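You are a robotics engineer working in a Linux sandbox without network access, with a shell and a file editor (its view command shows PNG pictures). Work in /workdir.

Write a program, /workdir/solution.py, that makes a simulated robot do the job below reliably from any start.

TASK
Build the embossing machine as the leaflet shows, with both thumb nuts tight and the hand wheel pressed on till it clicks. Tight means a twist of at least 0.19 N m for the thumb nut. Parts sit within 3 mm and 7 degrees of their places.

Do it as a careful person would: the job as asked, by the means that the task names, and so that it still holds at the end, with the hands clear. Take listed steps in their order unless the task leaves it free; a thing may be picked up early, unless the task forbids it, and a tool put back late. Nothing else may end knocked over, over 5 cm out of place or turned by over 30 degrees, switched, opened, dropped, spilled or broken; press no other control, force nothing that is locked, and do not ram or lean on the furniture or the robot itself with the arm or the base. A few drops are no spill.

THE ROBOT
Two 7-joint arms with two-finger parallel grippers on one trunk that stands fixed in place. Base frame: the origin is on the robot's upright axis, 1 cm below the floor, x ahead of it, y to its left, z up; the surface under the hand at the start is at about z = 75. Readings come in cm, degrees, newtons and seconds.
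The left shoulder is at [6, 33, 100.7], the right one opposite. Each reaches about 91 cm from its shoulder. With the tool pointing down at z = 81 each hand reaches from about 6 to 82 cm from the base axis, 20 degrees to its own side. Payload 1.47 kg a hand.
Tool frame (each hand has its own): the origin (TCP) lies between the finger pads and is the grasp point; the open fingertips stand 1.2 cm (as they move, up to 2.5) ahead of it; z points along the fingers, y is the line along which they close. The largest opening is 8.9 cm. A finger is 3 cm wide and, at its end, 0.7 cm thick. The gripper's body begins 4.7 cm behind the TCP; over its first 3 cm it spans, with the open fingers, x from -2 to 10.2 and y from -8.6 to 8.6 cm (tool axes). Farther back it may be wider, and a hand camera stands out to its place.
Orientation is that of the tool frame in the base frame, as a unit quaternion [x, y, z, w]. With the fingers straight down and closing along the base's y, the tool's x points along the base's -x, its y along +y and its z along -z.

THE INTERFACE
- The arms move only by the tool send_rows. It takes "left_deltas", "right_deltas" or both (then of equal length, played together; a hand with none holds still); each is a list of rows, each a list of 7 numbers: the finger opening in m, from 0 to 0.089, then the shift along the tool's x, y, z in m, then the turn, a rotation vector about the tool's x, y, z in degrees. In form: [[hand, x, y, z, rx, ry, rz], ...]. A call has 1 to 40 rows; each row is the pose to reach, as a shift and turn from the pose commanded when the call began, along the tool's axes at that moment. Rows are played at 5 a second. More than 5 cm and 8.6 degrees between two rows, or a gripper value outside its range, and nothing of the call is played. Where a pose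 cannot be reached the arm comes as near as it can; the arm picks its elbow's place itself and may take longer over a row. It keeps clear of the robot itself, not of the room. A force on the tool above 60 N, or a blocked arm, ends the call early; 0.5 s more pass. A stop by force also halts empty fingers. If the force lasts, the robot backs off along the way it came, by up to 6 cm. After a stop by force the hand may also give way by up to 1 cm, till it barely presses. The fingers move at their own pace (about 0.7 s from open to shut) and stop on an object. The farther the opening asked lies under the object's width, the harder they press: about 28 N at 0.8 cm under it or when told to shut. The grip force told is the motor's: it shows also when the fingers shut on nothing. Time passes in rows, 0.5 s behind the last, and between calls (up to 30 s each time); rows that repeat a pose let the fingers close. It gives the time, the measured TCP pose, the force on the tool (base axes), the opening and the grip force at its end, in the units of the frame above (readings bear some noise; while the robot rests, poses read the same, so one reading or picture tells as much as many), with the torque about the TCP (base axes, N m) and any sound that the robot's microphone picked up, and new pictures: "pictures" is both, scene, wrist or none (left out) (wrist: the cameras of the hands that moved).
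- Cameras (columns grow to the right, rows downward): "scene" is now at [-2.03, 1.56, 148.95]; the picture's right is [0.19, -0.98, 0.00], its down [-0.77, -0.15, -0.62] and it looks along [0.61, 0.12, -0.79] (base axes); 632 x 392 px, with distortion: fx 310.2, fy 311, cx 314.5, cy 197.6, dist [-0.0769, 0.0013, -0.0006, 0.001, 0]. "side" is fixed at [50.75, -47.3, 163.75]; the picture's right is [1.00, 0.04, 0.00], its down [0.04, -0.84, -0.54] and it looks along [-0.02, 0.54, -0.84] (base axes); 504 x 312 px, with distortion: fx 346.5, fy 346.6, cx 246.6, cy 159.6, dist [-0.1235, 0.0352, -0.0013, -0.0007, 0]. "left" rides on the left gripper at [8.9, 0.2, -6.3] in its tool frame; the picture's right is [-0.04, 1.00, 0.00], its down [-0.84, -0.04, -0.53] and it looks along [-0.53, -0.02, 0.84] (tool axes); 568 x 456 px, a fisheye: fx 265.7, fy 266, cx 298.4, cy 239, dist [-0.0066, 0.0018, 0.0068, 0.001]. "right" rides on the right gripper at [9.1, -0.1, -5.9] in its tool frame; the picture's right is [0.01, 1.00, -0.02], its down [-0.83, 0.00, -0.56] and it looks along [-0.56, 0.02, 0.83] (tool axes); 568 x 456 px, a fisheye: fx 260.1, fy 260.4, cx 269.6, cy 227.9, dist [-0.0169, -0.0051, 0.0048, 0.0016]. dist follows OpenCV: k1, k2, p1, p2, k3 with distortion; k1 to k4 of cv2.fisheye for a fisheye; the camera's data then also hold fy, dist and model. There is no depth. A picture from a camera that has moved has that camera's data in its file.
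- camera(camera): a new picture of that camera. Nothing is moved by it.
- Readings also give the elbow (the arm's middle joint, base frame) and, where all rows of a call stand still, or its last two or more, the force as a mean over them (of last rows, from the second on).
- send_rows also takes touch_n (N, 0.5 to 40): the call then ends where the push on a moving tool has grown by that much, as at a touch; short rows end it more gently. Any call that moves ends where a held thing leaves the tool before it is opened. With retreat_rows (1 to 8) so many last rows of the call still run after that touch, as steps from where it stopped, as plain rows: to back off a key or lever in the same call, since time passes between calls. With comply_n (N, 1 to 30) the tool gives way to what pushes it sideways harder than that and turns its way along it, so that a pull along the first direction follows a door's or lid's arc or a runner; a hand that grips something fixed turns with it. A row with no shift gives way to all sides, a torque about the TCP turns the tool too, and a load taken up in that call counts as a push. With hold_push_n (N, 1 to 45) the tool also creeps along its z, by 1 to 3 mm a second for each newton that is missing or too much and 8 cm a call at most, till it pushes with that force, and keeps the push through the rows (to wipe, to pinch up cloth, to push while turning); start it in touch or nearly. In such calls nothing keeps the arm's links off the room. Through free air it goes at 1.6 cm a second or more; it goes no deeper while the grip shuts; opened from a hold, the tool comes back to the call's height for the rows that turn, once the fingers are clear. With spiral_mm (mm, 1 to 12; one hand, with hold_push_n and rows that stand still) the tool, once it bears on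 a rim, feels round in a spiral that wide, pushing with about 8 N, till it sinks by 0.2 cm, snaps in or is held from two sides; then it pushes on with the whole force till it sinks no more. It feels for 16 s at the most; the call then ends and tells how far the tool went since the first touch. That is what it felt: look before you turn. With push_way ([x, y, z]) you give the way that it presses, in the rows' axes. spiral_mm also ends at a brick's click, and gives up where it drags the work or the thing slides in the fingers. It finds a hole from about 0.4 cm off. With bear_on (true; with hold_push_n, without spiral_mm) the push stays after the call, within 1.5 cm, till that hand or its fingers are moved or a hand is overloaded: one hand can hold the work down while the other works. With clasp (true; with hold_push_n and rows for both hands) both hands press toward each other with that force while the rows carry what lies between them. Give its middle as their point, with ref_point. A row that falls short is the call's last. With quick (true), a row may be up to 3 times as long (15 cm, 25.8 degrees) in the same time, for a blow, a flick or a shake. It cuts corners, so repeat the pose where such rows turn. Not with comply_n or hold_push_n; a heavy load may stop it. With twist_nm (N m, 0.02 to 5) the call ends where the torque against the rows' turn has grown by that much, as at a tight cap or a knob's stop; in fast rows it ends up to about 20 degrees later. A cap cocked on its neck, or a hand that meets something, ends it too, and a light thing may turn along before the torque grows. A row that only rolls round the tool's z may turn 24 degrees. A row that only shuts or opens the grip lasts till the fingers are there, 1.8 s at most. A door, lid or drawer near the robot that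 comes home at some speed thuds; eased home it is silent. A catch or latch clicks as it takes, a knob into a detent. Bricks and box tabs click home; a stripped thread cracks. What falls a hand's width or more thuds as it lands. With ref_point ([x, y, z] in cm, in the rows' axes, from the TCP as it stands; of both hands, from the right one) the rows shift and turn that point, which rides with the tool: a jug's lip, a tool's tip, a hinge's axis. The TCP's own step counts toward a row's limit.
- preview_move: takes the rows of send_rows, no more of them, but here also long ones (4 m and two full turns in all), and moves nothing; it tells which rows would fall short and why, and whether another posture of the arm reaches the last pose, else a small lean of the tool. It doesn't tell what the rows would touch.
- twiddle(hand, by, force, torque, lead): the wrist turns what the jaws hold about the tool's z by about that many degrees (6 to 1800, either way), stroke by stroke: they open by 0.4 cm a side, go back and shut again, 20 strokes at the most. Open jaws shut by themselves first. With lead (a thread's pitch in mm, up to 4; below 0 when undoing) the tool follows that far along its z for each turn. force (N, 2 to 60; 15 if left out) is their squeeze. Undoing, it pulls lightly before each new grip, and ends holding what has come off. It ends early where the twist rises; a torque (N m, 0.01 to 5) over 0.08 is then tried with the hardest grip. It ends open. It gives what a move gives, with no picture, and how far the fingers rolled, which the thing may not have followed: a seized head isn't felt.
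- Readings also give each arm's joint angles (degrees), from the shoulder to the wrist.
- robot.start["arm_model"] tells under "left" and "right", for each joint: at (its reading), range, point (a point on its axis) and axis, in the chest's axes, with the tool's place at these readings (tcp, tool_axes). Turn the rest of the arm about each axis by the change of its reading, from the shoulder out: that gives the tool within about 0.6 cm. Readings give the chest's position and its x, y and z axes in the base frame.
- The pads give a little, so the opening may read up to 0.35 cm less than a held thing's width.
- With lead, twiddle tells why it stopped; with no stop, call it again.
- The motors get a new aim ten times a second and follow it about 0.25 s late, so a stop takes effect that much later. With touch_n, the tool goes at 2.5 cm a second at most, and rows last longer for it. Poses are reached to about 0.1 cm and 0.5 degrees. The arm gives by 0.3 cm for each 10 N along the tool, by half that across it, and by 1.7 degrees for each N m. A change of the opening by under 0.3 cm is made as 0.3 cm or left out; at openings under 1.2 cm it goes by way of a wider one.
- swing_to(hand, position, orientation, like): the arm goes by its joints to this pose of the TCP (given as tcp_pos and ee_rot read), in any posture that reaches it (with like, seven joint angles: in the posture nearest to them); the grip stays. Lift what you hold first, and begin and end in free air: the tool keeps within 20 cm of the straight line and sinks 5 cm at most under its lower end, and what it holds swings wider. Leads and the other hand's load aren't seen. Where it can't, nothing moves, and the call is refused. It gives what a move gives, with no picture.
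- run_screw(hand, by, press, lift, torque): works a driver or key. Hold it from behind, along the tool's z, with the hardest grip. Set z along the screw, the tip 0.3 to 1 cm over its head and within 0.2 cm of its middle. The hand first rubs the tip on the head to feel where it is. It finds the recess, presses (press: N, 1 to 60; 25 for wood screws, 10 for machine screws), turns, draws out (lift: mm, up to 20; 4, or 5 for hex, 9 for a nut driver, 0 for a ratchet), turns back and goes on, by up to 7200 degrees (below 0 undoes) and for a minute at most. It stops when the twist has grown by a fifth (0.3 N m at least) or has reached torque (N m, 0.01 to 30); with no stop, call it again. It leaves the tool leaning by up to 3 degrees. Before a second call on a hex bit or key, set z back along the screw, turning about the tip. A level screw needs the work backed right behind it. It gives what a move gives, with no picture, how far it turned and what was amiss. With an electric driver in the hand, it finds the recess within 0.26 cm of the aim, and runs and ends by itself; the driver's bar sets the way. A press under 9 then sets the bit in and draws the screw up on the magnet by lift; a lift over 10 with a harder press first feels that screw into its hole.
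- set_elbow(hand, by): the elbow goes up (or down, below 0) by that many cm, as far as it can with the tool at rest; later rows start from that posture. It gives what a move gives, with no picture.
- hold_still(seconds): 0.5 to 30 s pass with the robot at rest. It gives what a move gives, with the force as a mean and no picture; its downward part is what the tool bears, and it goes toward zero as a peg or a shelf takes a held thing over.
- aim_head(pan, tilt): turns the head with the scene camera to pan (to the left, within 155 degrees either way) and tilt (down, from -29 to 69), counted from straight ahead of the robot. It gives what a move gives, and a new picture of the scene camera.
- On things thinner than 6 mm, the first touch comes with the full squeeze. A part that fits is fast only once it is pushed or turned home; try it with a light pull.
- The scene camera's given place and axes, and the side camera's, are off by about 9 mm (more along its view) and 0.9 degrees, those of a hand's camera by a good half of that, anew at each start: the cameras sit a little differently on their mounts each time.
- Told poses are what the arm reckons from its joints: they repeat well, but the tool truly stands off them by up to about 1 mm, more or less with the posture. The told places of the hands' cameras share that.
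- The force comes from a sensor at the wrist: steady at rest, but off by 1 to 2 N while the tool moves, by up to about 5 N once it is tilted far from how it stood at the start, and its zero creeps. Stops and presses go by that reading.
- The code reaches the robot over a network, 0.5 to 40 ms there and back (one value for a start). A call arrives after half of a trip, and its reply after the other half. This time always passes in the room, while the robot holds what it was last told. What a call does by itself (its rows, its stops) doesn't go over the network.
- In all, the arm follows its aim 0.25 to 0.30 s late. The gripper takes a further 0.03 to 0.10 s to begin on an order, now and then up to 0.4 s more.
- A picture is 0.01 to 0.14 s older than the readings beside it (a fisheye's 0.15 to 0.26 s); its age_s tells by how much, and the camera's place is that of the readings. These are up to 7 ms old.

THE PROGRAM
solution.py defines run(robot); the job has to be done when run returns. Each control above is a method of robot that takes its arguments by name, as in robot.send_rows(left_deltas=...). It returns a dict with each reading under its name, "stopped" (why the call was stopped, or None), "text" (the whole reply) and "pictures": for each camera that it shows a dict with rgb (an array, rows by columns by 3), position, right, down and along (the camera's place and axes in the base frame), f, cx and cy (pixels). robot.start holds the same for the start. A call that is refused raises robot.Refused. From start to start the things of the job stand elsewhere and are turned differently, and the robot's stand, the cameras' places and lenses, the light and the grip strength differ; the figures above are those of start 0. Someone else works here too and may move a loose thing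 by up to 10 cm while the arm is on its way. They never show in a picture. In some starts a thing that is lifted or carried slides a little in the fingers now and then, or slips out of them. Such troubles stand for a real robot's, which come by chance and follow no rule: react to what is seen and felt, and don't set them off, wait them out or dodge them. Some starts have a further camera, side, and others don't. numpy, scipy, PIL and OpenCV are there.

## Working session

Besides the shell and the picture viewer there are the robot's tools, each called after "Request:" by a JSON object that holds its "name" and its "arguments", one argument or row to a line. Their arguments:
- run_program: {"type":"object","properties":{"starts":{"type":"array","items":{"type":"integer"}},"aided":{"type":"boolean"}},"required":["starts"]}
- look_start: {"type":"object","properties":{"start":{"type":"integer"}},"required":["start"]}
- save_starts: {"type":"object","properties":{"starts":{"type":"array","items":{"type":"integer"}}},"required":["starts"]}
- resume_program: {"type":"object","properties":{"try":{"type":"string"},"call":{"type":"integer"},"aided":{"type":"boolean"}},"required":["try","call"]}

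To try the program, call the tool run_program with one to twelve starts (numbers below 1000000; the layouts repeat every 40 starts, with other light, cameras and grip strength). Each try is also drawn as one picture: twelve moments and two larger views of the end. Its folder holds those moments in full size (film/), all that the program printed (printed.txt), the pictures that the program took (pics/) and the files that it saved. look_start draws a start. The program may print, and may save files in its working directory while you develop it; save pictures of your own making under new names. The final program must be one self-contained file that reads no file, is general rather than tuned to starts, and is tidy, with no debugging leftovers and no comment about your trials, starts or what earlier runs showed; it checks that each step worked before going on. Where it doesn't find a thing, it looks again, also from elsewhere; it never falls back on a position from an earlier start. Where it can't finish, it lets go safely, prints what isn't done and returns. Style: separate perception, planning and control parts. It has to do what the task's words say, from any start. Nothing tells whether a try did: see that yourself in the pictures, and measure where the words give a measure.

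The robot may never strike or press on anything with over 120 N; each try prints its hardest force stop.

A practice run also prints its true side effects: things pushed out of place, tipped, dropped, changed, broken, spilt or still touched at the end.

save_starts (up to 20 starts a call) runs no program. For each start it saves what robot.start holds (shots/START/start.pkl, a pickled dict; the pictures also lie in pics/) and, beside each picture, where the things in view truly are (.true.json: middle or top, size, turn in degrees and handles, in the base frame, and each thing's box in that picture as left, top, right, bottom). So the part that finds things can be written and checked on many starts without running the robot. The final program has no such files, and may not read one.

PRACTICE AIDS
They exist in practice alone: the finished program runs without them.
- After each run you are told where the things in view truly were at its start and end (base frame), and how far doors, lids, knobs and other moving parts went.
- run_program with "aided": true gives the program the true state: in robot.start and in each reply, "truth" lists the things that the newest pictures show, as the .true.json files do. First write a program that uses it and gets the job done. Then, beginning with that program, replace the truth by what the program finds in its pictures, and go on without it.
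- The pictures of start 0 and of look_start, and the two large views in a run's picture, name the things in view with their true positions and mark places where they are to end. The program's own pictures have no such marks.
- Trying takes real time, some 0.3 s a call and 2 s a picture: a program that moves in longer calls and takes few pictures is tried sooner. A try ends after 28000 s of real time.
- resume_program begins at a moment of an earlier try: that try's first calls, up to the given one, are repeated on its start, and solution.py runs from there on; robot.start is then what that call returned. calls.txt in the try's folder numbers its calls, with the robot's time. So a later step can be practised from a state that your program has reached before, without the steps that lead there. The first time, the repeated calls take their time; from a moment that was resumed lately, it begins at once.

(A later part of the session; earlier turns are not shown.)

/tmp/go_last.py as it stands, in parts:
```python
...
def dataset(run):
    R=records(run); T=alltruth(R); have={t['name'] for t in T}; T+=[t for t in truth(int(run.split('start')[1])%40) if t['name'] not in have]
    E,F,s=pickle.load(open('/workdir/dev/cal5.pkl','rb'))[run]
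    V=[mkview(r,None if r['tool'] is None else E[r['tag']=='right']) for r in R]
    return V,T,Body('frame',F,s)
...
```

```bash
cd /workdir && cat src/e_reach.py src/f_plans.py
```

```text
# =====================================================================================================
# Planning: what the arms can reach, and by which way
# =====================================================================================================

TOOL_DOWN = turn("y", 180)
WIDE_OPEN = 8.9


class Reach:
    """The kinematics of one arm. The third joint, which swivels the elbow, is chosen; the others follow."""

    SWIVELS = (0, 20, -20, 40, -40, 60, -60)
    SOLVED = [0, 1, 3, 4, 5, 6]

    def __init__(self, model, chest):
        self.home = np.array(model["at"])
        self.limits = np.array(model["range"])
        self.points = carry(chest, model["point"])
        self.axes = unit(np.array(model["axis"]) @ chest[:3, :3].T)
        tool = shift(*model["tcp"])
        tool[:3, :3] = Rotation.from_matrix(np.array(model["tool_axes"]).T).as_matrix()
        self.tool = chest @ tool
        self.shoulder, elbow, wrist = self.points[[0, 3, 5]]
        self.length = norm(elbow - self.shoulder) + norm(wrist - elbow)
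        wrist = carry(inv(self.tool), wrist)
        self.wrist_aside, self.wrist_behind = np.hypot(*wrist[:2]), -wrist[2]
        self.roll_sense = np.sign(self.axes[6] @ self.tool[:3, 2])

    def slack(self, pose):
        """How much shorter than the stretched arm the way from shoulder to wrist is."""
        shoulder = (self.shoulder - pose[..., :3, 3])[..., None, :] @ pose[..., :3, :3]
        x, y, z = np.moveaxis(shoulder[..., 0, :], -1, 0)
        return self.length - np.hypot(np.hypot(x, y) - self.wrist_aside, z + self.wrist_behind)

    def bearing(self, point):
        return np.degrees(np.arctan2(point[1] - self.shoulder[1], point[0] - self.shoulder[0]))

    def _chain(self, joints):
        """Tool poses and Jacobians for rows of joint angles."""
        count = len(joints)
        total, origins, axes = np.tile(np.eye(4), (count, 1, 1)), [], []
        for point, axis, angle in zip(self.points, self.axes, np.radians(joints - self.home).T):
            origins.append(total[:, :3, :3] @ point + total[:, :3, 3])
            axes.append(total[:, :3, :3] @ axis)
            link = np.tile(np.eye(4), (count, 1, 1))
            link[:, :3, :3] = Rotation.from_rotvec(angle[:, None] * axis).as_matrix()
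            link[:, :3, 3] = point - link[:, :3, :3] @ point
            total = total @ link
        total, origins, axes = total @ self.tool, np.stack(origins, 1), np.stack(axes, 1)
        return total, np.concatenate([np.cross(axes, total[:, None, :3, 3] - origins), 20 * axes], 2).swapaxes(1, 2)

    def poses(self, joints):
        return self._chain(np.atleast_2d(joints))[0]

    def solve(self, targets, seeds):
        """Joint angles near the seeds for the target poses, and whether each was reached."""
        joints = np.array(seeds, float)
        for _ in range(25):
            poses, jacobians = self._chain(joints)
            off = Rotation.from_matrix(targets[..., :3, :3] @ poses[:, :3, :3].swapaxes(1, 2)).as_rotvec()
            miss = np.hstack([targets[..., :3, 3] - poses[:, :3, 3], 20 * off])
            reached = norm(miss, axis=1) < 0.05
            if reached.all():
                break
            slope = jacobians[:, :, self.SOLVED]
            step = np.linalg.solve(slope.swapaxes(1, 2) @ slope + 0.3 * np.eye(6), slope.swapaxes(1, 2) @ miss[..., None])
            step = np.degrees(step[..., 0])
            joints[:, self.SOLVED] += step / np.maximum(1, abs(step).max(1, keepdims=True) / 25)
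        return joints, reached

    def strain(self, joints):
        """How awkward postures are; infinite near a joint's limit."""
        room = np.minimum(joints - self.limits[:, 0], self.limits[:, 1] - joints).min(1)
        cost = (abs(joints[:, 2]) / 40 + (np.maximum(0, 30 - room) / 14) ** 2
                + (np.maximum(0, 25 - joints[:, 5]) / 12) ** 2 + (np.maximum(0, 55 - joints[:, 3]) / 15) ** 2)
        return np.where((room > 9) & (joints[:, 3] > 33) & (joints[:, 5] > 5), cost, np.inf)

    def posture(self, poses):
        """The least awkward joint angles at the first pose from which the arm can go on through the others."""
        bearing = self.bearing(carry(poses[0], (0, 0, -self.wrist_behind)))
        seeds = np.array([(bearing * self.axes[0, 2] - 0.7 * s, 40, s, 85, 0, 70, 0) for s in self.SWIVELS])
        seeds[:, 6] = [heading(inv(pose) @ poses[0]) * self.roll_sense for pose in self.poses(seeds)]
        first, reached = self.solve(poses[0], seeds)
        joints = first = wrap(first)
        cost = np.where(reached, self.strain(first), np.inf)
        for pose in poses[1:]:
            if np.isfinite(cost).any():
                joints, reached = self.solve(pose, joints)
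                cost = np.maximum(cost, np.where(reached, self.strain(joints), np.inf))
        return first[cost.argmin()], cost.min()

    def raised(self, pose, height):
        """The pose lifted, and drawn toward the shoulder as far as reaching it then needs."""
        pose = shift(z=height) @ pose
        inward = unit(np.r_[(self.shoulder - pose[:3, 3])[:2], 0])
        for _ in range(30):
            if self.slack(pose) < 2.0:
                pose = shift(*inward) @ pose
        return pose


def hand_at(pose, opening):
    return Body("hand", pose, shape=hand_shape(round(opening, 1)))


def clearance(movers, obstacles, floor=-np.inf, enough=3.0):
    """The least distance of the movers from the obstacles and the floor, up to what is enough."""
    least = enough
    for mover in movers:
        probes = mover.probes
        least = min(least, probes[:, 2].min() - floor)
        for obstacle in obstacles:
            if norm(mover.middle - obstacle.middle) > mover.radius + obstacle.radius + enough:
                continue
            close = probes[norm(probes - obstacle.middle, axis=1) < obstacle.radius + max(least, 0) + 3]
            distances = obstacle.distance(close) if len(close) else np.array([np.inf])
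            if distances.min() < max(least, 0) + 3:
                least = min(least, distances.min(), mover.distance(obstacle.probes).min())
    return least


def plan_way(reach, start, start_joints, goal, goal_joints, room):
    """Tool poses from the start to the goal, as low as room(pose), the clearance at a pose, allows."""
    best, ends = None, (min(room(start), 3.0), min(room(goal), 3.0))
    lowest = min(start[2, 3], goal[2, 3])
    for level in lowest + np.array([0, 4, 8, 12, 16, 20, 25]):
        stops = [(start, start_joints), (goal, goal_joints)]
        for pose, joints in list(stops):
            if level > pose[2, 3] + 1:
                above = reach.raised(pose, level - pose[2, 3])
                stops.insert(-1, (above, reach.solve(above, [joints])[0][0]))
        way = []
        for (a, a_joints), (b, b_joints) in zip(stops, stops[1:]):
            shares = np.linspace(0, 1, int(max(abs(b_joints - a_joints).max() / 6, gap(a, b)[0] / 2)) + 2)
            poses = reach.poses(a_joints + shares[:, None] * (b_joints - a_joints))
            way += [pose @ between(inv(poses[0]) @ a, inv(poses[-1]) @ b, share)
                    for pose, share in zip(poses[1:], shares[1:])]
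        spare = min(room(pose) - min(2.9, *(0.7 * end + 0.15 * gap(pose, place)[0] - 0.05
                                            for end, place in zip(ends, (start, goal)))) for pose in way)
        if best is None or spare > best[0]:
            best = spare, way
        if spare >= 0:
            break
    return best[1]


def plan_view(reach, joints, target, room, distance, earlier=(), slant=15.0, leaning=0.0):
    """A tool pose, with its posture, from which the hand's camera sees the target.

    The line of sight is to be about so long and so slanted, and unlike those from the earlier eyes.
    """
    bearing, options = reach.bearing(target), []
    for spin, lean, aside, farther in itertools.product(range(30, 331, 30), (-15, 0, 15, 30, 45), (5, 18, 32), (0, 3, 7)):
        axes = turn("z", bearing) @ turn("y", -lean) @ turn("z", spin) @ TOOL_DOWN
        sight = (axes @ turn("y", -aside))[:3, 2]
        pose = shift(*(target - (distance + farther) * sight)) @ axes @ shift(-9.0, 0, 6.1)
        alike = max([sight @ unit(target - eye) for eye in earlier], default=0.0)
        cost = (abs(np.degrees(np.arccos(-sight[2])) - slant) / 10 + abs(lean - leaning) / 15 + farther / 3 + abs(aside - 22) / 25
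                + abs(spin - 180 + reach.roll_sense * joints[6]) / 150 + max(0.0, 40 - np.degrees(np.arccos(min(alike, 1.0)))) / 8)
        if reach.slack(pose) > 1.0:
            options.append((cost, pose))
    for _, pose in sorted(options, key=lambda option: option[0]):
        if room(pose) > 2.0:
            posture, strain = reach.posture([pose])
            if strain < 3:
                return pose, posture
    return None


# A seat lists the poses, in the frame's axes, in which a part sits right, and the offsets along its way in.
Seat = namedtuple("Seat", "name kind poses way")
# A grasp gives the tool's pose in the part's axes.
Grasp = namedtuple("Grasp", "hold width cost")
Transfer = namedtuple("Transfer", "side grasp opening goal cost")

LOWER_AXIS, WHEEL_SEAT = 4.6, 8.87
HOVER = 0.8


def leaflet_seats(scale):
    """The seats of all parts, in the order of the leaflet."""
    def seat(name, kind, place, turns, entry=None, way=None):
        way = way or [(0, 0, scale * (entry - place[2]) + HOVER)]
        return Seat(name, kind, [shift(*scale * np.array(place)) @ spin for spin in turns], np.array(way, float))

    def spins(axis, angles):
        return [turn(axis, angle) for angle in angles]

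    seats, ends = [], (("gear", -1), ("wheel", 1))
    for kind, level, axis in (("long roller", "lower", LOWER_AXIS), ("short roller", "upper", LOWER_AXIS + JOURNAL + BLOCK_HEIGHT)):
        seats.append(seat(kind, kind, (0, 0, axis), spins("x", range(-60, 61, 15)), UPRIGHT_TOP + JOURNAL / 2))
        seats += [seat(f"{level} bearing block at the {end} end", "block", (a * BLOCK_SEAT, 0, axis + JOURNAL / 2),
                       spins("z", [90 - 90 * a]), UPRIGHT_TOP) for end, a in ends]
    seats.append(seat("top bridge", "bridge", (0, 0, UPRIGHT_TOP), spins("z", (0, 180)), STUD_TOP))
    seats += [seat(f"thumb nut at the {end} end", "nut", (*a * STUD, UPRIGHT_TOP + BRIDGE_PLATE),
                   spins("z", range(0, 360, 36)), STUD_TOP) for end, a in ends]
    seats += [seat(f"{which} feed platform", "platform", (0, a * POCKET_Y, DECK), spins("z", (0, 180)),
                   way=[(0, a * 1.2, 1.8), (0, 0, 1.2)]) for which, a in (("rear", 1), ("front", -1))]
    return seats + [seat("hand wheel", "wheel", (WHEEL_SEAT, 0, LOWER_AXIS), [np.eye(4)], way=[(1.6 * scale + HOVER, 0, 0)])]


def pinches(point, width, depths, leans, turns=(np.eye(4),), cost=0.0, aside=0.0):
    """Grasps that close on a point along y, from above or leaning about y, with the camera on either side.

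    The fingertips pass the point by one of the depths, the first preferred; the pads' middle lies so far aside.
    """
    return [Grasp(shift(*point) @ spin @ turn("y", lean) @ shift(aside) @ turn("z", flip) @ TOOL_DOWN
                  @ shift(z=depth - finger_tip(width)), width, cost + 2 * abs(depth - depths[0]))
            for spin, lean, flip, depth in itertools.product(turns, leans, (0, 180), depths)]


@lru_cache(None)
def seating_grasps(kind, scale):
    """The grasps in which a part can go into its seat."""
    leans, across = range(-40, 41, 10), [turn("z", 90)]
    if kind.endswith("roller"):
        return pinches((0, 0, 0), 2.6 * scale, (1.0, 0.6), range(-30, 31, 10), [turn("x", roll) for roll in range(-30, 31, 15)])
    if kind == "block":
        return [grasp for lean in (3, 8, 13) for grasp in pinches(
            (FLANGE_FACE * scale - 0.1, 0, 0.65 + 3 * np.sin(np.radians(lean))), 1.8 * scale, (0,), [-lean], aside=-1.5)]
    if kind == "bridge":
        return (pinches((0, 0, 1.9 * scale), 1.25 * scale, (0.9, 0.6, 0.3), leans)
                + pinches((0, 0, 1.9 * scale), 5.5 * scale, (0.9, 0.6, 0.3), leans, across, 1.0))
    if kind == "nut":
        return pinches((0, 0, 0.9 * scale), 2.57 * scale, (0.5,), [0], [turn("z", yaw) for yaw in range(0, 180, 36)])
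    if kind == "platform":
        return pinches((0, 0, 3.3 * scale), 8.0 * scale, (0.9,), leans, across)
    return pinches((0.1 * scale, 0, 0), 5.2 * scale, (1.0,), range(10, 41, 10))


@lru_cache(None)
def moving_grasps(kind, scale):
    """The grasps in which a part can be put down elsewhere."""
    all_round, grasps = range(-180, 180, 15), list(seating_grasps(kind, scale))
    if kind == "block":
        middle = (0, 0, 1.1 * scale)
        grasps += pinches(middle, 1.8 * scale, (0.5, 0.1, -0.3, -0.6), all_round)
        grasps += pinches(middle, 1.35 * scale, (0.5, 0.1, -0.3), all_round, [turn("z", 90)])
    if kind == "nut":
        grasps += pinches((0, 0, 0.75 * scale), 2.57 * scale, (0.3, 0.0, -0.3, -0.6), all_round,
                          [turn("z", yaw) for yaw in range(0, 180, 36)])
    if kind == "platform":
        grasps += pinches((0, 0, 3.8 * scale), 5.0 * scale, (1.2,), all_round, cost=0.5)
    return grasps


def way_out(part):
    """The poses through which a part leaves its place: up, and a wheel first off its peg."""
    if part.kind == "wheel" and abs(part.pose[2, 0]) < 0.3:
        return [shift(z=0.05) @ part.pose @ shift(3.3 * part.scale), shift(z=2) @ part.pose @ shift(3.3 * part.scale)]
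    return [shift(z=2.5) @ part.pose]


def backed_off(tool, part):
    """The tool drawn back until its fingers are clear of the part."""
    return tool @ shift(z=-(5.0 if part.kind == "wheel" else 3.5))


class Planner:
    """Chooses arms, grasps and places."""

    def __init__(self, world, reaches):
        self.world, self.reaches = world, reaches

    def room(self, tool, opening, obstacles):
        return clearance([hand_at(tool, opening)], obstacles, self.world.table, 1.0)

    def picking(self, side, part, grasp):
        """What it costs to take the part in this grasp, and how wide the fingers open for it."""
        tool, obstacles = part.pose @ grasp.hold, self.world.things(but=part)
        way = [backed_off(tool, part), between(backed_off(tool, part), tool, 0.5), tool]
        best = np.inf, None
        for play, cost in ((1.4, 0.0), (0.7, 1.0)):
            opening = min(grasp.width + play, WIDE_OPEN)
            room = self.room(tool, opening, obstacles)
            if room > 0.1 and cost < best[0] and self.room(tool, opening, [part]) > 0.03:
                room = min(room, *(self.room(pose, opening, obstacles) for pose in way[:2]))
                if room > 0.1:
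                    best = min(best, (cost + 10 * max(0.0, 0.3 - room), opening))
        if best[1] is None:
            return best
        return best[0] + self.reaches[side].posture(way + [pose @ grasp.hold for pose in way_out(part)])[1], best[1]

    def placing(self, side, part, grasp, way):
        """What it costs to bring the part along the way and let go at its end."""
        tools, obstacles = [pose @ grasp.hold for pose in way], self.world.things(but=part)
        opening = min(grasp.width + 0.7, WIDE_OPEN)
        room = self.room(tools[-1], opening, obstacles)
        if room < 0.05:
            return np.inf
        tools.append(backed_off(tools[-1], part))
        room = min(room, self.room(tools[0], opening, obstacles), self.room(tools[-1], opening, obstacles))
        return 6 * max(0.0, 0.5 - room) + self.reaches[side].posture(tools)[1] if room > 0.05 else np.inf

    def transfer(self, part, grasps, goals, offsets, patience=40):
        """The best arm, grasp and goal for bringing the part to one of the goals, by way of the offsets."""
        holds, options = np.array([grasp.hold for grasp in grasps]), []
        for side, reach in self.reaches.items():
            picks, places = part.pose @ holds, np.array(goals)[:, None] @ holds
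            slack = np.minimum(reach.slack(picks), np.minimum(reach.slack(places), reach.slack(shift(*offsets[0]) @ places)))
            lean = np.degrees(np.arccos(np.clip(-picks[:, 2, 2], -1, 1))), np.degrees(np.arccos(np.clip(-places[..., 2, 2], -1, 1)))
            cost = (lean[0] / 20) ** 2 + (lean[1] / 15) ** 2 + [grasp.cost for grasp in grasps] + 1 / np.maximum(slack, 0.3)
            fit = (slack > 0.4) & (np.maximum(*lean) < 62)
            options += [(cost[n, k], side, k, n) for n, k in zip(*np.nonzero(fit))]
        best, picking = None, {}
        for cost, side, k, n in sorted(options):
            if best and (cost > best.cost or patience <= 0):
                break
            if (side, k) not in picking:
                picking[side, k] = self.picking(side, part, grasps[k])
            effort, opening = picking[side, k]
            if np.isfinite(effort):
                patience -= 1
                effort += self.placing(side, part, grasps[k], [shift(*offset) @ goals[n] for offset in offsets] + [goals[n]])
                if np.isfinite(effort) and (best is None or cost + effort < best.cost):
                    best = Transfer(side, grasps[k], opening, n, cost + effort)
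        return best

    def to_seat(self, part, seat, patience=40):
        frame = self.world.frame.pose
        return self.transfer(part, seating_grasps(part.kind, part.scale), [frame @ pose for pose in seat.poses],
                             seat.way @ frame[:3, :3].T, patience)

    def free_spots(self, part):
        """Level places with room for the part, those first that both arms reach well."""
        world, girth = self.world, part.scale * norm(part.shape.corners[:, :2], axis=1).max()
        places = grid(45, 1.5) + (55, 0, 0)
        places = places[world.inside_edge(places) > girth + 2.5]
        places[:, 2] = world.ground(places)
        ring = lathe("z", ((0, girth + 0.7),), sides=8)
        level = np.all([world.ground(places + offset) == places[:, 2] for offset in ring], axis=0)
        crowd = np.vstack([thing.probes for thing in world.things(but=part)])
        room = np.full(len(places), np.inf)
        for height in np.unique(places[:, 2]):
            here = places[:, 2] == height
            room[here] = KDTree(crowd[crowd[:, 2] > height + 0.3, :2]).query(places[here, :2])[0] - girth
        tools = np.array([shift(*place) @ shift(z=4) @ TOOL_DOWN for place in places])
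        slacks = np.array([reach.slack(tools) for reach in self.reaches.values()])
        merit = 2 * np.minimum(room, 3.0) + np.clip(slacks, -8, 3).sum(0) - norm(places - part.middle, axis=1) / 15
        spots = []
        for k in np.argsort(-merit):
            if level[k] and room[k] > 0.8 and slacks[:, k].max() > 1 and all(norm(places[k] - spot) > 5 for spot in spots):
                spots.append(places[k])
        return spots[:8]

    def to_better_place(self, part, seat):
        """A transfer to a free spot from which the part can be seated, with its goal; failing that, to any spot."""
        world, fallback = self.world, None
        foot = -part.scale * part.shape.low[2] if part.kind.endswith("roller") else 0.0
        for spot in self.free_spots(part):
            goals = [shift(*spot) @ shift(z=foot) @ turn("z", yaw) for yaw in range(0, SEARCHES[search_kind(part.kind)][4], 30)]
            loose, world.loose = world.loose, [other for other in world.loose if other is not part]
            onward = ranked((goal, -plan.cost) for goal in goals if (plan := self.to_seat(part.at(goal), seat, 0)))
            world.loose = loose
            choice = [goal for goal, merit in onward if merit > onward[0][1] - 1.5] or goals
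            choice = [goal @ same for goal in choice for same in symmetries(part.kind, part.scale)]
            plan = (onward or not fallback) and self.transfer(part, moving_grasps(part.kind, part.scale), choice, [(0, 0, 2.0)])
            if plan and onward:
                return plan, choice[plan.goal]
            if plan:
                fallback = plan, choice[plan.goal]
        return fallback

    def station_cost(self, poses, seats):
        """How badly the arms reach the seats with the frame at each of the poses."""
        cost = np.zeros(len(poses))
        for seat in seats:
            place = seat.poses[0][:3, 3]
            hand = shift(*place) @ shift(z=max(seat.way[0, 2], 3.0) + 3.0)
            leans = {"platform": turn("x", -10 * np.sign(place[1])), "wheel": turn("y", 25)}
            tools = poses @ hand @ leans.get(seat.kind, np.eye(4)) @ TOOL_DOWN
            short = {side: np.maximum(0, 2.0 - reach.slack(tools)) for side, reach in self.reaches.items()}
            owner = "left" if seat.kind in ROLLER_BOARD_KINDS else "right"
            cost += 3 * np.minimum(*short.values()) + 0.6 * np.minimum(short[owner], 2.0)
            if seat.kind == "wheel":
                brace = poses @ shift(-place[0], 0, 10) @ turn("y", -25) @ TOOL_DOWN
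                cost += 3 * short["right"] + 3 * np.maximum(0, 2.0 - self.reaches["left"].slack(brace))
        return cost

    def station(self, seats):
        """A better pose to which the frame can slide, so that the arms reach these seats; None if it stands well."""
        world, frame = self.world, self.world.frame
        moves = np.array(list(itertools.product(range(-20, 9), range(-16, 17), range(-50, 51, 5))), float)
        poses = np.array([shift(x, y) @ frame.pose @ turn("z", yaw) for x, y, yaw in moves])
        cost = self.station_cost(poses, seats) + norm(moves[:, :2], axis=1) / 20 + abs(moves[:, 2]) / 60
        bound = self.station_cost(frame.pose[None], seats)[0] - 0.7
        crowd = np.vstack([thing.probes for thing in [world.leaflet] + world.boards + world.loose])
        crowd = crowd[(crowd[:, 2] < world.table + 6) & (norm(crowd - frame.middle, axis=1) < 40)]
        half, corners = frame.scale * frame.shape.high[:2], frame.scale * frame.shape.solids[0]

        def room(pose):
            return min((abs(carry(inv(pose), crowd)[:, :2]) - half).max(1).min(), world.inside_edge(carry(pose, corners)).min() - 0.5)

        for k in np.argsort(cost):
            if cost[k] > bound:
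                break
            if room(poses[k]) > 1.0 and all(room(between(frame.pose, poses[k], share)) > min(0.6, room(frame.pose) - 0.1)
                                            for share in np.linspace(0.1, 0.9, 9)):
                return poses[k]
        return None

    def frame_slide(self, goal):
        """The transfer that slides the frame to the goal, held by the top of an upright or by the bridge's handle."""
        world, scale = self.world, self.world.scale
        grasps = [grasp for a in (-1, 1) for grasp in pinches(
            (a * STUD[0] * scale, -a * 0.9 * scale, 9.0 * scale), 0.8 * scale, (0.9, 0.5), range(-40, 41, 10), [turn("z", 90)])]
        return self.transfer(world.frame, grasps, [goal], [(0, 0, 0)])
```

```bash
cd /workdir && cat src/g_arm.py dev/go.sh dev/viz.py dev/log.py dev/ex2.py dev/show.py
```

```text
# =====================================================================================================
# Control: the arms
# =====================================================================================================

class Trouble(Exception):
    """A step did not go as it should."""


class Link:
    """The robot's controls, keeping the latest readings."""

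    def __init__(self, robot):
        self.robot, self.reply = robot, robot.start

    def call(self, control, **arguments):
        try:
            reply = getattr(self.robot, control)(**arguments)
        except self.robot.Refused as refusal:
            raise Trouble(f"{control} was refused: {refusal}") from refusal
        if "left_tcp_pos" in reply:
            self.reply = reply
        return reply


class Arm:
    """One arm with its gripper and camera."""

    def __init__(self, link, side):
        self.link, self.side = link, side
        chest = shift(*link.reply["chest position"])
        chest[:3, :3] = np.array(link.reply["chest axes"]).T
        self.reach = Reach(link.robot.start["arm_model"][side], chest)
        self.grip = min(self.opening, WIDE_OPEN)
        self.mount_error = np.eye(4)
        self.load = None

    def reading(self, name):
        return np.array(self.link.reply[f"{self.side}_{name}"], float)

    @property
    def pose(self):
        pose = shift(*self.reading("tcp_pos"))
        pose[:3, :3] = Rotation.from_quat(self.reading("ee_rot")).as_matrix()
        return pose

    @property
    def joints(self):
        return self.reading("joint angles")

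    @property
    def opening(self):
        return float(self.reading("grip_width"))

    @property
    def force(self):
        return self.reading("mean force" if f"{self.side}_mean force" in self.link.reply else "contact_force")

    def rows(self, poses):
        steps = [to_step(inv(self.pose) @ pose) for pose in poses]
        return [[min(self.grip / 100, 0.089), *(step[:3] / 100).tolist(), *step[3:].tolist()] for step in steps]

    def send(self, poses, **options):
        return self.link.call("send_rows", **{f"{self.side}_deltas": self.rows(poses)}, **options)

    def follow(self, way, pace=3.0, spin=8.0, rest=0, **options):
        """Moves through the poses, at most so many cm and degrees a row, and rests for some rows."""
        poses = [self.pose]
        for goal in way:
            start, (distance, angle) = poses[-1], gap(poses[-1], goal)
            count = int(max(distance / pace, angle / spin)) + 1
            poses += [between(start, goal, (k + 1) / count) for k in range(count)]
        poses = poses[1:] + poses[-1:] * rest
        for first in range(0, len(poses), 40):
            distance, angle = gap(self.pose, poses[first])
            if distance > 4.9 or angle > max(spin, 8.0) + 0.5:
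                break
            if self.send(poses[first:first + 40], **options)["stopped"]:
                break
        return self.link.reply

    def move(self, pose, **options):
        return self.follow([pose], **options)

        self.grip = float(np.clip(opening, 0.0, WIDE_OPEN))
        return self.send([self.pose] * 2)

    def swing(self, pose, posture):
        return self.link.call("swing_to", hand=self.side, position=pose[:3, 3].tolist(), like=posture.tolist(),
                              orientation=Rotation.from_matrix(pose[:3, :3]).as_quat().tolist())

    def travel(self, pose, posture, room):
        """Goes through free air to the pose, and arrives in about that posture."""
        reply = self.follow(plan_way(self.reach, self.pose, self.joints, pose, posture, room), rest=1)
        distance, angle = gap(self.pose, pose)
        if not reply["stopped"] and (distance > 0.5 or angle > 2 or abs(self.joints - posture)[[2, 6]].max() > 15):
            reply = self.swing(pose, posture)
        distance, angle = gap(self.pose, pose)
        if reply["stopped"] or distance > 1 or angle > 4:
            raise Trouble(f"the {self.side} arm did not arrive: {reply['stopped'] or 'it fell short'}")

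    def view_of(self, picture):
        return View(picture, self.pose, self.opening, self.mount_error)

    def look(self):
        return self.view_of(self.link.call("camera", camera=self.side)["pictures"][self.side])


#!/bin/bash
# dev/go.sh script [args]: run a dev script on top of src
export OMP_NUM_THREADS=1 OPENBLAS_NUM_THREADS=1; cd /workdir; s=$1; shift; t=/tmp/go_$$.py
cat src/[a-h]_*.py dev/viz.py $s > $t; python $t "$@"; r=$?; cp $t /tmp/go_last.py; rm $t; exit $r
import json,glob,pickle,time,sys
from PIL import Image
np.set_printoptions(precision=3,suppress=True,linewidth=170)
def loadpic(f):
    p=json.load(open(f[:-4]+'.json')); p['rgb']=np.array(Image.open(f).convert('RGB')); return p
def tile(ims,cols):
    h=max(i.shape[0] for i in ims);w=max(i.shape[1] for i in ims)
    W=np.zeros((h*((len(ims)+cols-1)//cols),w*cols,3),np.uint8)
    for k,i in enumerate(ims): W[h*(k//cols):h*(k//cols)+i.shape[0],w*(k%cols):w*(k%cols)+i.shape[1]]=i
    return W
def save(a,f='/workdir/dev/m.png'): Image.fromarray(a).save(f)
def draw(v,bodies,size=450,screens=(),gamma=1.3,focus=None,half=None,dots=True):
    outs=[v.outline(b,screens)[1] for b in bodies]
    if isinstance(focus,str): c=np.array(v.rgb.shape[1::-1])/2; h=c[0]
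    elif focus is not None: c=v.pixels(np.asarray(focus,float)); h=half
    else:
        P=outs[0] if len(outs[0]) else np.array([[0,0],[568,456.]]); c=(P.min(0)+P.max(0))/2; h=half or np.ptp(P,axis=0).max()/2+10
    k=size/(2*h); sg=-1 if v.fisheye else 1
    M=np.array([[sg*k,0,size/2-sg*k*c[0]],[0,sg*k,size/2-sg*k*c[1]]])
    im=cv2.warpAffine((255*(v.rgb/255)**(1/gamma)).astype(np.uint8),M,(size,size),flags=cv2.INTER_CUBIC)
    for n,P in enumerate(outs if dots else []):
        for p in P@M[:,:2].T+M[:,2]:
            if k>1.5: cv2.circle(im,(int(p[0]*16),int(p[1]*16)),14,[(0,255,0),(255,0,0),(0,255,255),(255,255,0)][n%4],-1,cv2.LINE_AA,4)
            elif 0<=p[0]<size-1 and 0<=p[1]<size-1: im[int(p[1]+.5),int(p[0]+.5)]=[(0,255,0),(255,0,0),(0,255,255),(255,255,0)][n%4]
    return im
def truth(s):
    th={}
    for f in glob.glob(f'/workdir/shots/{s}/pics/*.true.json'):
        for t in json.load(open(f))['things']: th[(t['name'],tuple(t['centre']))]=t
    return list(th.values())

def records(run):
    out=[]
    with open(f'/workdir/runs/{run}/views.pkl','rb') as f:
        while True:
            try: out.append(pickle.load(f))
            except EOFError: break
    return out
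def mkview(r,err='rec'):
    p=dict(r['picture']); p['rgb']=cv2.imdecode(p['rgb'],1)
    v=View(p,r['tool'],r['opening'],r['err'] if isinstance(err,str) else err); v.tag=r['tag']; return v
def raw(r):
    im=cv2.imdecode(r['picture']['rgb'],1)
    return np.ascontiguousarray(im[::-1,::-1]) if r['tool'] is not None else im
def alltruth(R):
    T={}
    for r in R:
        for t in r['truth'] or []: T[(t['name'],tuple(t['centre']))]=t
    return list(T.values())
def named(T,n): return [t for t in T if t['name']==n]
SETS=[r.split('/')[-1] for r in sorted(glob.glob('/workdir/runs/01[012]_*'))]
def dataset(run):
    R=records(run); T=alltruth(R); have={t['name'] for t in T}; T+=[t for t in truth(int(run.split('start')[1])%40) if t['name'] not in have]
    E,F,s=pickle.load(open('/workdir/dev/cal5.pkl','rb'))[run]
    V=[mkview(r,None if r['tool'] is None else E[r['tag']=='right']) for r in R]
    return V,T,Body('frame',F,s)
def tbody(t,kind,s=1.): return Body(kind,shift(*t['centre'][:2],t['foot_top_z'][0])@turn('z',t['yaw']),s)
import pickle as _pk, time as _time
np.set_printoptions(precision=2, suppress=True, linewidth=200)
_VIEWS = []
_init = View.__init__
def _logged(self, picture, tool=None, opening=None, mount_error=None):
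    _init(self, picture, tool, opening, mount_error)
    p = dict(picture); p['rgb'] = cv2.imencode('.png', np.asarray(picture['rgb'], np.uint8))[1]
    self.number = len(_VIEWS); _VIEWS.append(0)
    with open('views.pkl', 'ab') as f: _pk.dump(dict(picture=p, tool=tool, opening=opening, err=mount_error, tag=_TAG[0], truth=_TRUTH[0]), f)
View.__init__ = _logged
_TAG = ['']; _TRUTH = [None]; _N = [0]
_call = Link.call
def _lc(self, control, **a):
    _N[0] += 1
    try: r = _call(self, control, **a)
    except Trouble as e:
        with open('log.txt', 'a') as f: f.write(f'#{_N[0]} {e}\n')
        raise
    if r.get('truth'): _TRUTH[0] = r['truth']
    side = a.get('hand') or a.get('camera') or ('left' if 'left_deltas' in a else 'right')
    if control == 'camera': _TAG[0] = side
    with open('log.txt', 'a') as f:
        o = {k: (round(v, 2) if isinstance(v, float) else v) for k, v in a.items() if not k.endswith('deltas') and k not in ('position', 'orientation', 'like', 'hand')}
        f.write(f"#{_N[0]} t={r.get('time')} {control} {side} n={len(a.get(side + '_deltas', []))} {o} ")
        if side + '_tcp_pos' in r and control != 'camera':
            f.write(f"p={r[side + '_tcp_pos']} F={r.get(side + '_mean force', r[side + '_contact_force'])} M={r[side + '_ft_torque']} w={r[side + '_grip_width']}/{r[side + '_grip_force']} q={[round(q) for q in r[side + '_joint angles']]}")
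        if control == 'camera': f.write(f'view {len(_VIEWS)}')
        extra = [l for l in r['text'].split('\n') if not l.startswith(('left_', 'right_', 'chest', 'head pan', 'time', 'left joints', 'right joints', 'pictures'))]
        f.write(f" {extra if extra else ''}\n")
    return r
Link.call = _lc
def note(*a):
    with open('log.txt', 'a') as f: print('>>', *a, file=f)
def run(robot):
    link = Link(robot); arms = {s: Arm(link, s) for s in ('left', 'right')}
    T = list(robot.start['truth'])
    z = min(t['foot_top_z'][0] for t in T)
    for a in arms.values(): _TAG[0] = a.side; a.view_of(robot.start['pictures'][a.side])
    obstacles = []
    def room(pose): return clearance([hand_at(pose, 8.9)], obstacles, z + 13)
    def park(a):
        p = np.array([32, 42 * np.sign(a.reach.shoulder[1]), 104])
        pose = shift(*p) @ turn('z', a.reach.bearing(p) + 180 - a.reach.roll_sense * np.clip(a.joints[6], -120, 120)) @ TOOL_DOWN
        q, c = a.reach.posture([pose]); note('park', q, c); a.travel(pose, q, room)
    for a in arms.values(): park(a)
    for pan in (np.clip(robot.start['head pan, tilt'][0], -15, 15),):
        r = link.call('aim_head', pan=float(pan), tilt=47.); _TAG[0] = 'scene'; View(r['pictures']['scene']); T += r['truth']
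    T = {t['name']: t for t in T}; print(list(T))
    c = lambda n: np.array(T[n]['centre'][:2] + [z])
    F = c('embosser frame') if 'embosser frame' in T else (c('short roller') + c('hand wheel')) / 2 + [4, 0, 0]
    B = {'left': c('short roller') + [1.5, 0, 0], 'right': c('fittings board') if 'fittings board' in T else c('hand wheel') + [3.5, -5.5, 0]}
    obstacles += [Body('x', shift(*F), shape=Shape([box((-8, 8), (-8, 8), (0, 13))], 1.)), Body('leaflet', shift(max(F[0] + 23, 84), F[1], z) @ turn('z', -90))]
    def room(pose): return clearance([hand_at(pose, 8.9)], obstacles, z + 6)
    for a in arms.values():
        for target, dist, slant, grips in ((F + [0, 0, 4], 22, 30, (8.9, 4, 8.9)), (B[a.side], 24, 18, (8.9, 8.9, 8.9))):
            eyes = []
            for g in grips:
                t0 = _time.process_time()
                plan = plan_view(a.reach, a.joints, target, room, dist, eyes, slant)
                if plan is None: print('no view', target); continue
                pose, q = plan
                a.grip = g; t1 = _time.process_time()
                try: a.travel(pose, q, room)
                except Trouble as e: print(e)
                note('plan', q, 'fk', to_step(inv(a.pose) @ a.reach.poses(a.joints)[0]), 'miss', to_step(inv(pose) @ a.pose), round(t1 - t0, 2), round(_time.process_time() - t1, 2))
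                eyes.append(a.look().eye)
        park(a)
R=records(sys.argv[1]); idx=eval(sys.argv[2]) if len(sys.argv)>2 else range(len(R)); cols=int(sys.argv[3]) if len(sys.argv)>3 else 4; k=float(sys.argv[4]) if len(sys.argv)>4 else .75
ims=[]
for i in idx:
    im=cv2.resize(raw(R[i]),None,fx=k,fy=k,interpolation=cv2.INTER_AREA if k<1 else cv2.INTER_CUBIC); cv2.putText(im,str(i),(5,20),0,.7,(0,255,0),2); ims.append(im)
save(tile(ims,cols))
```

View /workdir/start0/pics/000_scene.png

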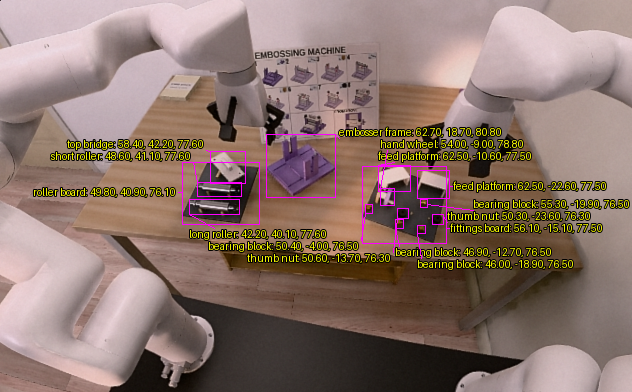

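```bash
cd /workdir && cat dev/t3.py; echo ------; cat dev/t5.py; echo -----; cat dev/t6.py; echo ----; cat dev/t7.py; echo ----; cat dev/fake.py; cat > /tmp/a.py <<'E'
V,T,F=dataset('011_start0')
for t in T: print(t)
E
dev/go.sh /tmp/a.py; dev/go.sh dev/show.py 011_start0 '[3,4,6,7,9,12]' 3 1
```

```text
out={}; X=[]; ref=pickle.load(open('dev/cal4.pkl','rb')); D=[]
for run in SETS:
    R=records(run); T=alltruth(R)+truth(run.split('start')[1]); f=named(T,'embosser frame')[0]; VS=[]
    for side,ix in (('left',(3,4,5)),('right',(9,10,11))):
        vs=[mkview(R[i]) for i in ix]; E=mount_from_pads(vs); [v.correct(E) for v in vs]; VS.append(vs)
    c=np.array(f['centre'][:2])+[1.3,-1.1]
    b=sweep([Body('frame',shift(*c,74)@turn('z',a)) for a in range(-180,0,5)],VS[0],grid(4,.5,(-1,0,1)),.7)[0]; t2=time.time()
    b2,sup=calibrate(b,VS)
    X.append(np.r_[b2.pose[:3,3]-np.r_[f['centre'][:2],f['foot_top_z'][0]],heading(b2.pose)-f['yaw'],b2.scale/(sum(f['size'])/43.6),sup,time.time()-t2]); print(run,X[-1])
    out[run]=([v[0].mount_error for v in VS],b2.pose,b2.scale)
    D+=[to_step(v[0].mount_error)-ref[run+s][7:13] for v,s in zip(VS,('left','right')) if run+s in ref]
print(np.mean(X,0),np.std(X,0),np.std(D,0))
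pickle.dump(out,open('dev/cal5.pkl','wb'))
------
ims=[]
for run in SETS:
    V,T,F=dataset(run); v=V[2]; t0=time.time()
    f,m=find_frame_roughly(v,74.5); e0=round(m,2),(f.pose[:2,3]-F.pose[:2,3]).round(1), round(wrap(heading(f.pose)-heading(F.pose),180))
    f,_=best_fit(sweep([F],[v],grid(4,.4),.5),[v],[2,2,0,0,0,1]); v.correct(inv(v.told)@shift(*(F.middle-f.middle))@v.told)
    B=find_boards(v,F); l,sup=find_leaflet(v,F); p,n=find_table_edge(v,B+[F]); o=[]
    for b,nm in zip(B+[l],('roller board','fittings board','embosser leaflet')):
        t=named(T,nm)[0]; o.append(np.r_[b.pose[:2,3]-t['centre'][:2],wrap(heading(b.pose)-t['yaw'])].round(1))
    print(run[9:],*e0,*o,round(sup,2),[round(float(best_fit([b],[v],LEVEL,screens=[F])[1]),2) for b in B],p.round(1)[:2],round(np.degrees(n[1])),round(time.time()-t0,1))
    im=draw(v,B+[l,F],380,focus=F.pose[:3,3]+[5,0,0],half=150,gamma=1)
    c=v.pixels(F.pose[:3,3]+[5,0,0])
    for q in (v.pixels(p+np.arange(-40,41,5)[:,None]*np.array([-n[1],n[0],0]))-c)*380/300+190: cv2.circle(im,tuple(q.round().astype(int).tolist()),1,(255,0,0),-1)
    ims.append(im[30:320])
save(tile(ims,5))
-----
NM={'platform':'feed platform','bridge':'top bridge','wheel':'hand wheel','nut':'thumb nut','block':'bearing block'}
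for run in [r for r in SETS if len(sys.argv)<2 or r[9:] in sys.argv[1:]]:
    V,T,F=dataset(run); z=F.pose[2,3]; print(run[9:],end=' '); t0=time.time()
    for bk,vs,kinds in (('roller board',V[6:9],(('bridge',1),('short roller',2))),('fittings board',V[12:15],(('platform',2),('wheel',1),('block',4),('nut',2)))):
        t=named(T,bk)[0]; B=refit_board(Body(bk,shift(t['centre'][0]+1,t['centre'][1]-.7,z)@turn('z',t['yaw']+91),F.scale),vs,[F]); oth=[F,tbody(named(T,'embosser leaflet')[0],'leaflet')]
        if abs(wrap(heading(B.pose)-t['yaw']))>2: print('BOARD',heading(B.pose)-t['yaw'],end=' ')
        for k,n in kinds:
            fs=find_parts(k,n,vs,B.pose[:3,3],9 if 'roller' in k else 20,[B],oth); s=''
            for b,m in fs[:n+1]:
                if k=='short roller':
                    e=shaft_end_merit(b,vs,oth); s+=f' ({e:.2f})'
                    if e>.35: b=Body('long roller',b.pose,b.scale)
                d=min(norm(b.middle-t['centre']) for t in named(T,NM.get(k,b.kind))); s+=f' {m:.2f}'+(f'/{d:.1f}' if d<1 else 'x')
            print(f'|{k[:3]}{s}'.replace(' 0.',' .').replace('/0.','/.'),end='',flush=True); oth+=[b for b,m in fs[:n]]
    print(f' {time.time()-t0:.0f}s')
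----
ims=[]
for run,nm,kind,ix,j in (('011_start10','top bridge','bridge',(6,7,8),0),('011_start11','top bridge','bridge',(6,7,8),0),('011_start3','long roller',None,(6,7,8),0),('011_start12','thumb nut','nut',(12,13,14),0),('011_start14','thumb nut','nut',(12,13,14),0),('011_start2','thumb nut','nut',(12,13,14),1),('011_start11','thumb nut','nut',(12,13,14),0),('011_start11','thumb nut','nut',(12,13,14),1),('011_start10','thumb nut','nut',(12,13,14),1),('011_start2','bearing block','block',(12,13,14),0)):
    V,T,F=dataset(run); t=named(T,nm)[j]; vs=[V[i] for i in ix]; bs=[]
    if kind:
        c=np.r_[t['centre'][:2],F.pose[2,3]]; b,m=settle(guesses_near(kind,c,1.,vs,F.scale,[]),vs,[]); bs=[b]
        size,h=SEARCHES[kind][:2]; sp=colour_spots(vs,COLOURS[kind],size,c+[0,0,h],18,20); d=norm(sp[:,:2]-c[:2],axis=1)
        print(run,kind,round(m,2),(b.middle-t['centre']).round(1),'contrast',round(contrast(b,vs),2),'hole',kind=='nut' and round(hole_contrast(b,vs),2),'spot rank',d.argmin(),d.min().round(1))
    ims+=[draw(v,bs,210,focus=t['centre'],half=35 if kind in('nut','block') else 100,gamma=1.6,dots=False) for v in vs]
save(tile(ims,9))
----
class Fake:
    """kinematics only"""
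    class Refused(Exception): pass
    def __init__(self,n):
        self.start=pickle.load(open(f'/workdir/shots/{n}/start.pkl','rb')); self.start['truth']=truth(n)
        self.r=dict(self.start); self.r['stopped']=None; self.r['text']=''
        l=Link(self); self.arms={s:Arm(l,s) for s in ('left','right')}
        self.P={s:a.pose for s,a in self.arms.items()}; self.Q={s:a.joints for s,a in self.arms.items()}; self.low=1e9
    def put(self,s,P,q=None):
        q,ok=self.arms[s].reach.solve(P,[self.Q[s] if q is None else q])
        if not ok[0] or abs(q[0][6])>175: print('UNREACHED',s,P[:3,3],q)
        self.P[s]=P; self.Q[s]=q[0]; self.low=min(self.low,P[2,3])
        self.r=dict(self.r); self.r[s+'_tcp_pos']=P[:3,3].round(2).tolist(); self.r[s+'_ee_rot']=Rotation.from_matrix(P[:3,:3]).as_quat().tolist(); self.r[s+'_joint angles']=q[0].tolist()
    def send_rows(self,**a):
        for s in ('left','right'):
            P0=self.P[s]
            for row in a.get(s+'_deltas',[]):
                P=P0@from_step(np.r_[np.array(row[1:4])*100,row[4:]]); d,an=gap(self.P[s],P)
                if d>5 or an>8.6: raise self.Refused('row too long')
                self.put(s,P)
        return self.r
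    def swing_to(self,hand,position,orientation,like):
        P=shift(*position); P[:3,:3]=Rotation.from_quat(orientation).as_matrix(); self.put(hand,P,like); return self.r
    def camera(self,camera): return self.r
    def aim_head(self,pan,tilt): return self.r
{'name': 'long roller', 'centre': [42.2, 40.1, 77.6], 'size': [2.9, 2.9, 14.9], 'yaw': 3.0, 'tilt': 90, 'foot_top_z': [76.0, 79.2]}
{'name': 'short roller', 'centre': [48.6, 41.1, 77.6], 'size': [2.9, 2.9, 13.4], 'yaw': 3.0, 'tilt': 90, 'foot_top_z': [76.0, 79.2]}
{'name': 'top bridge', 'centre': [58.4, 42.2, 77.6], 'size': [13.1, 5.4, 2.5], 'yaw': -129.0, 'tilt': 0, 'foot_top_z': [76.3, 78.8]}
{'name': 'bearing block', 'centre': [50.4, -4.0, 76.5], 'size': [1.3, 1.8, 1.9], 'yaw': 172.0, 'tilt': 0, 'foot_top_z': [75.5, 77.5]}
{'name': 'bearing block', 'centre': [46.9, -12.7, 76.5], 'size': [1.3, 1.8, 1.9], 'yaw': 24.0, 'tilt': 0, 'foot_top_z': [75.5, 77.5]}
{'name': 'bearing block', 'centre': [55.3, -19.9, 76.5], 'size': [1.3, 1.8, 1.9], 'yaw': -116.0, 'tilt': 0, 'foot_top_z': [75.5, 77.5]}
{'name': 'bearing block', 'centre': [46.0, -18.9, 76.5], 'size': [1.3, 1.8, 1.9], 'yaw': 107.0, 'tilt': 0, 'foot_top_z': [75.5, 77.5]}
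{'name': 'feed platform', 'centre': [62.5, -10.6, 77.5], 'size': [7.9, 5.0, 4.0], 'yaw': 122.0, 'tilt': 0, 'foot_top_z': [75.5, 79.5]}
{'name': 'feed platform', 'centre': [62.5, -22.6, 77.5], 'size': [7.9, 5.0, 4.0], 'yaw': -104.0, 'tilt': 0, 'foot_top_z': [75.5, 79.5]}
{'name': 'thumb nut', 'centre': [50.6, -13.7, 76.3], 'size': [2.7, 2.7, 1.5], 'yaw': -143.0, 'tilt': 0, 'foot_top_z': [75.5, 77.0]}
{'name': 'thumb nut', 'centre': [50.3, -23.6, 76.3], 'size': [2.7, 2.7, 1.5], 'yaw': -153.0, 'tilt': 0, 'foot_top_z': [75.5, 77.0]}
{'name': 'hand wheel', 'centre': [54.0, -9.0, 78.8], 'size': [5.2, 5.2, 4.5], 'yaw': 77.0, 'tilt': 93, 'foot_top_z': [76.1, 81.5]}
{'name': 'roller board', 'centre': [49.8, 40.9, 76.1], 'size': [17.9, 21.9, 2.3], 'yaw': -87.0, 'tilt': 0, 'foot_top_z': [74.9, 77.2]}
{'name': 'embosser frame', 'centre': [62.7, 18.7, 80.8], 'size': [14.3, 17.3, 11.7], 'yaw': -130.0, 'tilt': 0, 'foot_top_z': [74.9, 86.7]}
{'name': 'embosser leaflet', 'centre': [87.8, 18.0, 88.2], 'size': [42.0, 19.3, 26.5], 'yaw': -72.0, 'tilt': 0, 'foot_top_z': [74.9, 101.5]}
{'name': 'fittings board', 'centre': [56.1, -15.1, 77.5], 'size': [20.9, 21.9, 5.2], 'yaw': -103.0, 'tilt': 0, 'foot_top_z': [74.9, 80.1]}
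```

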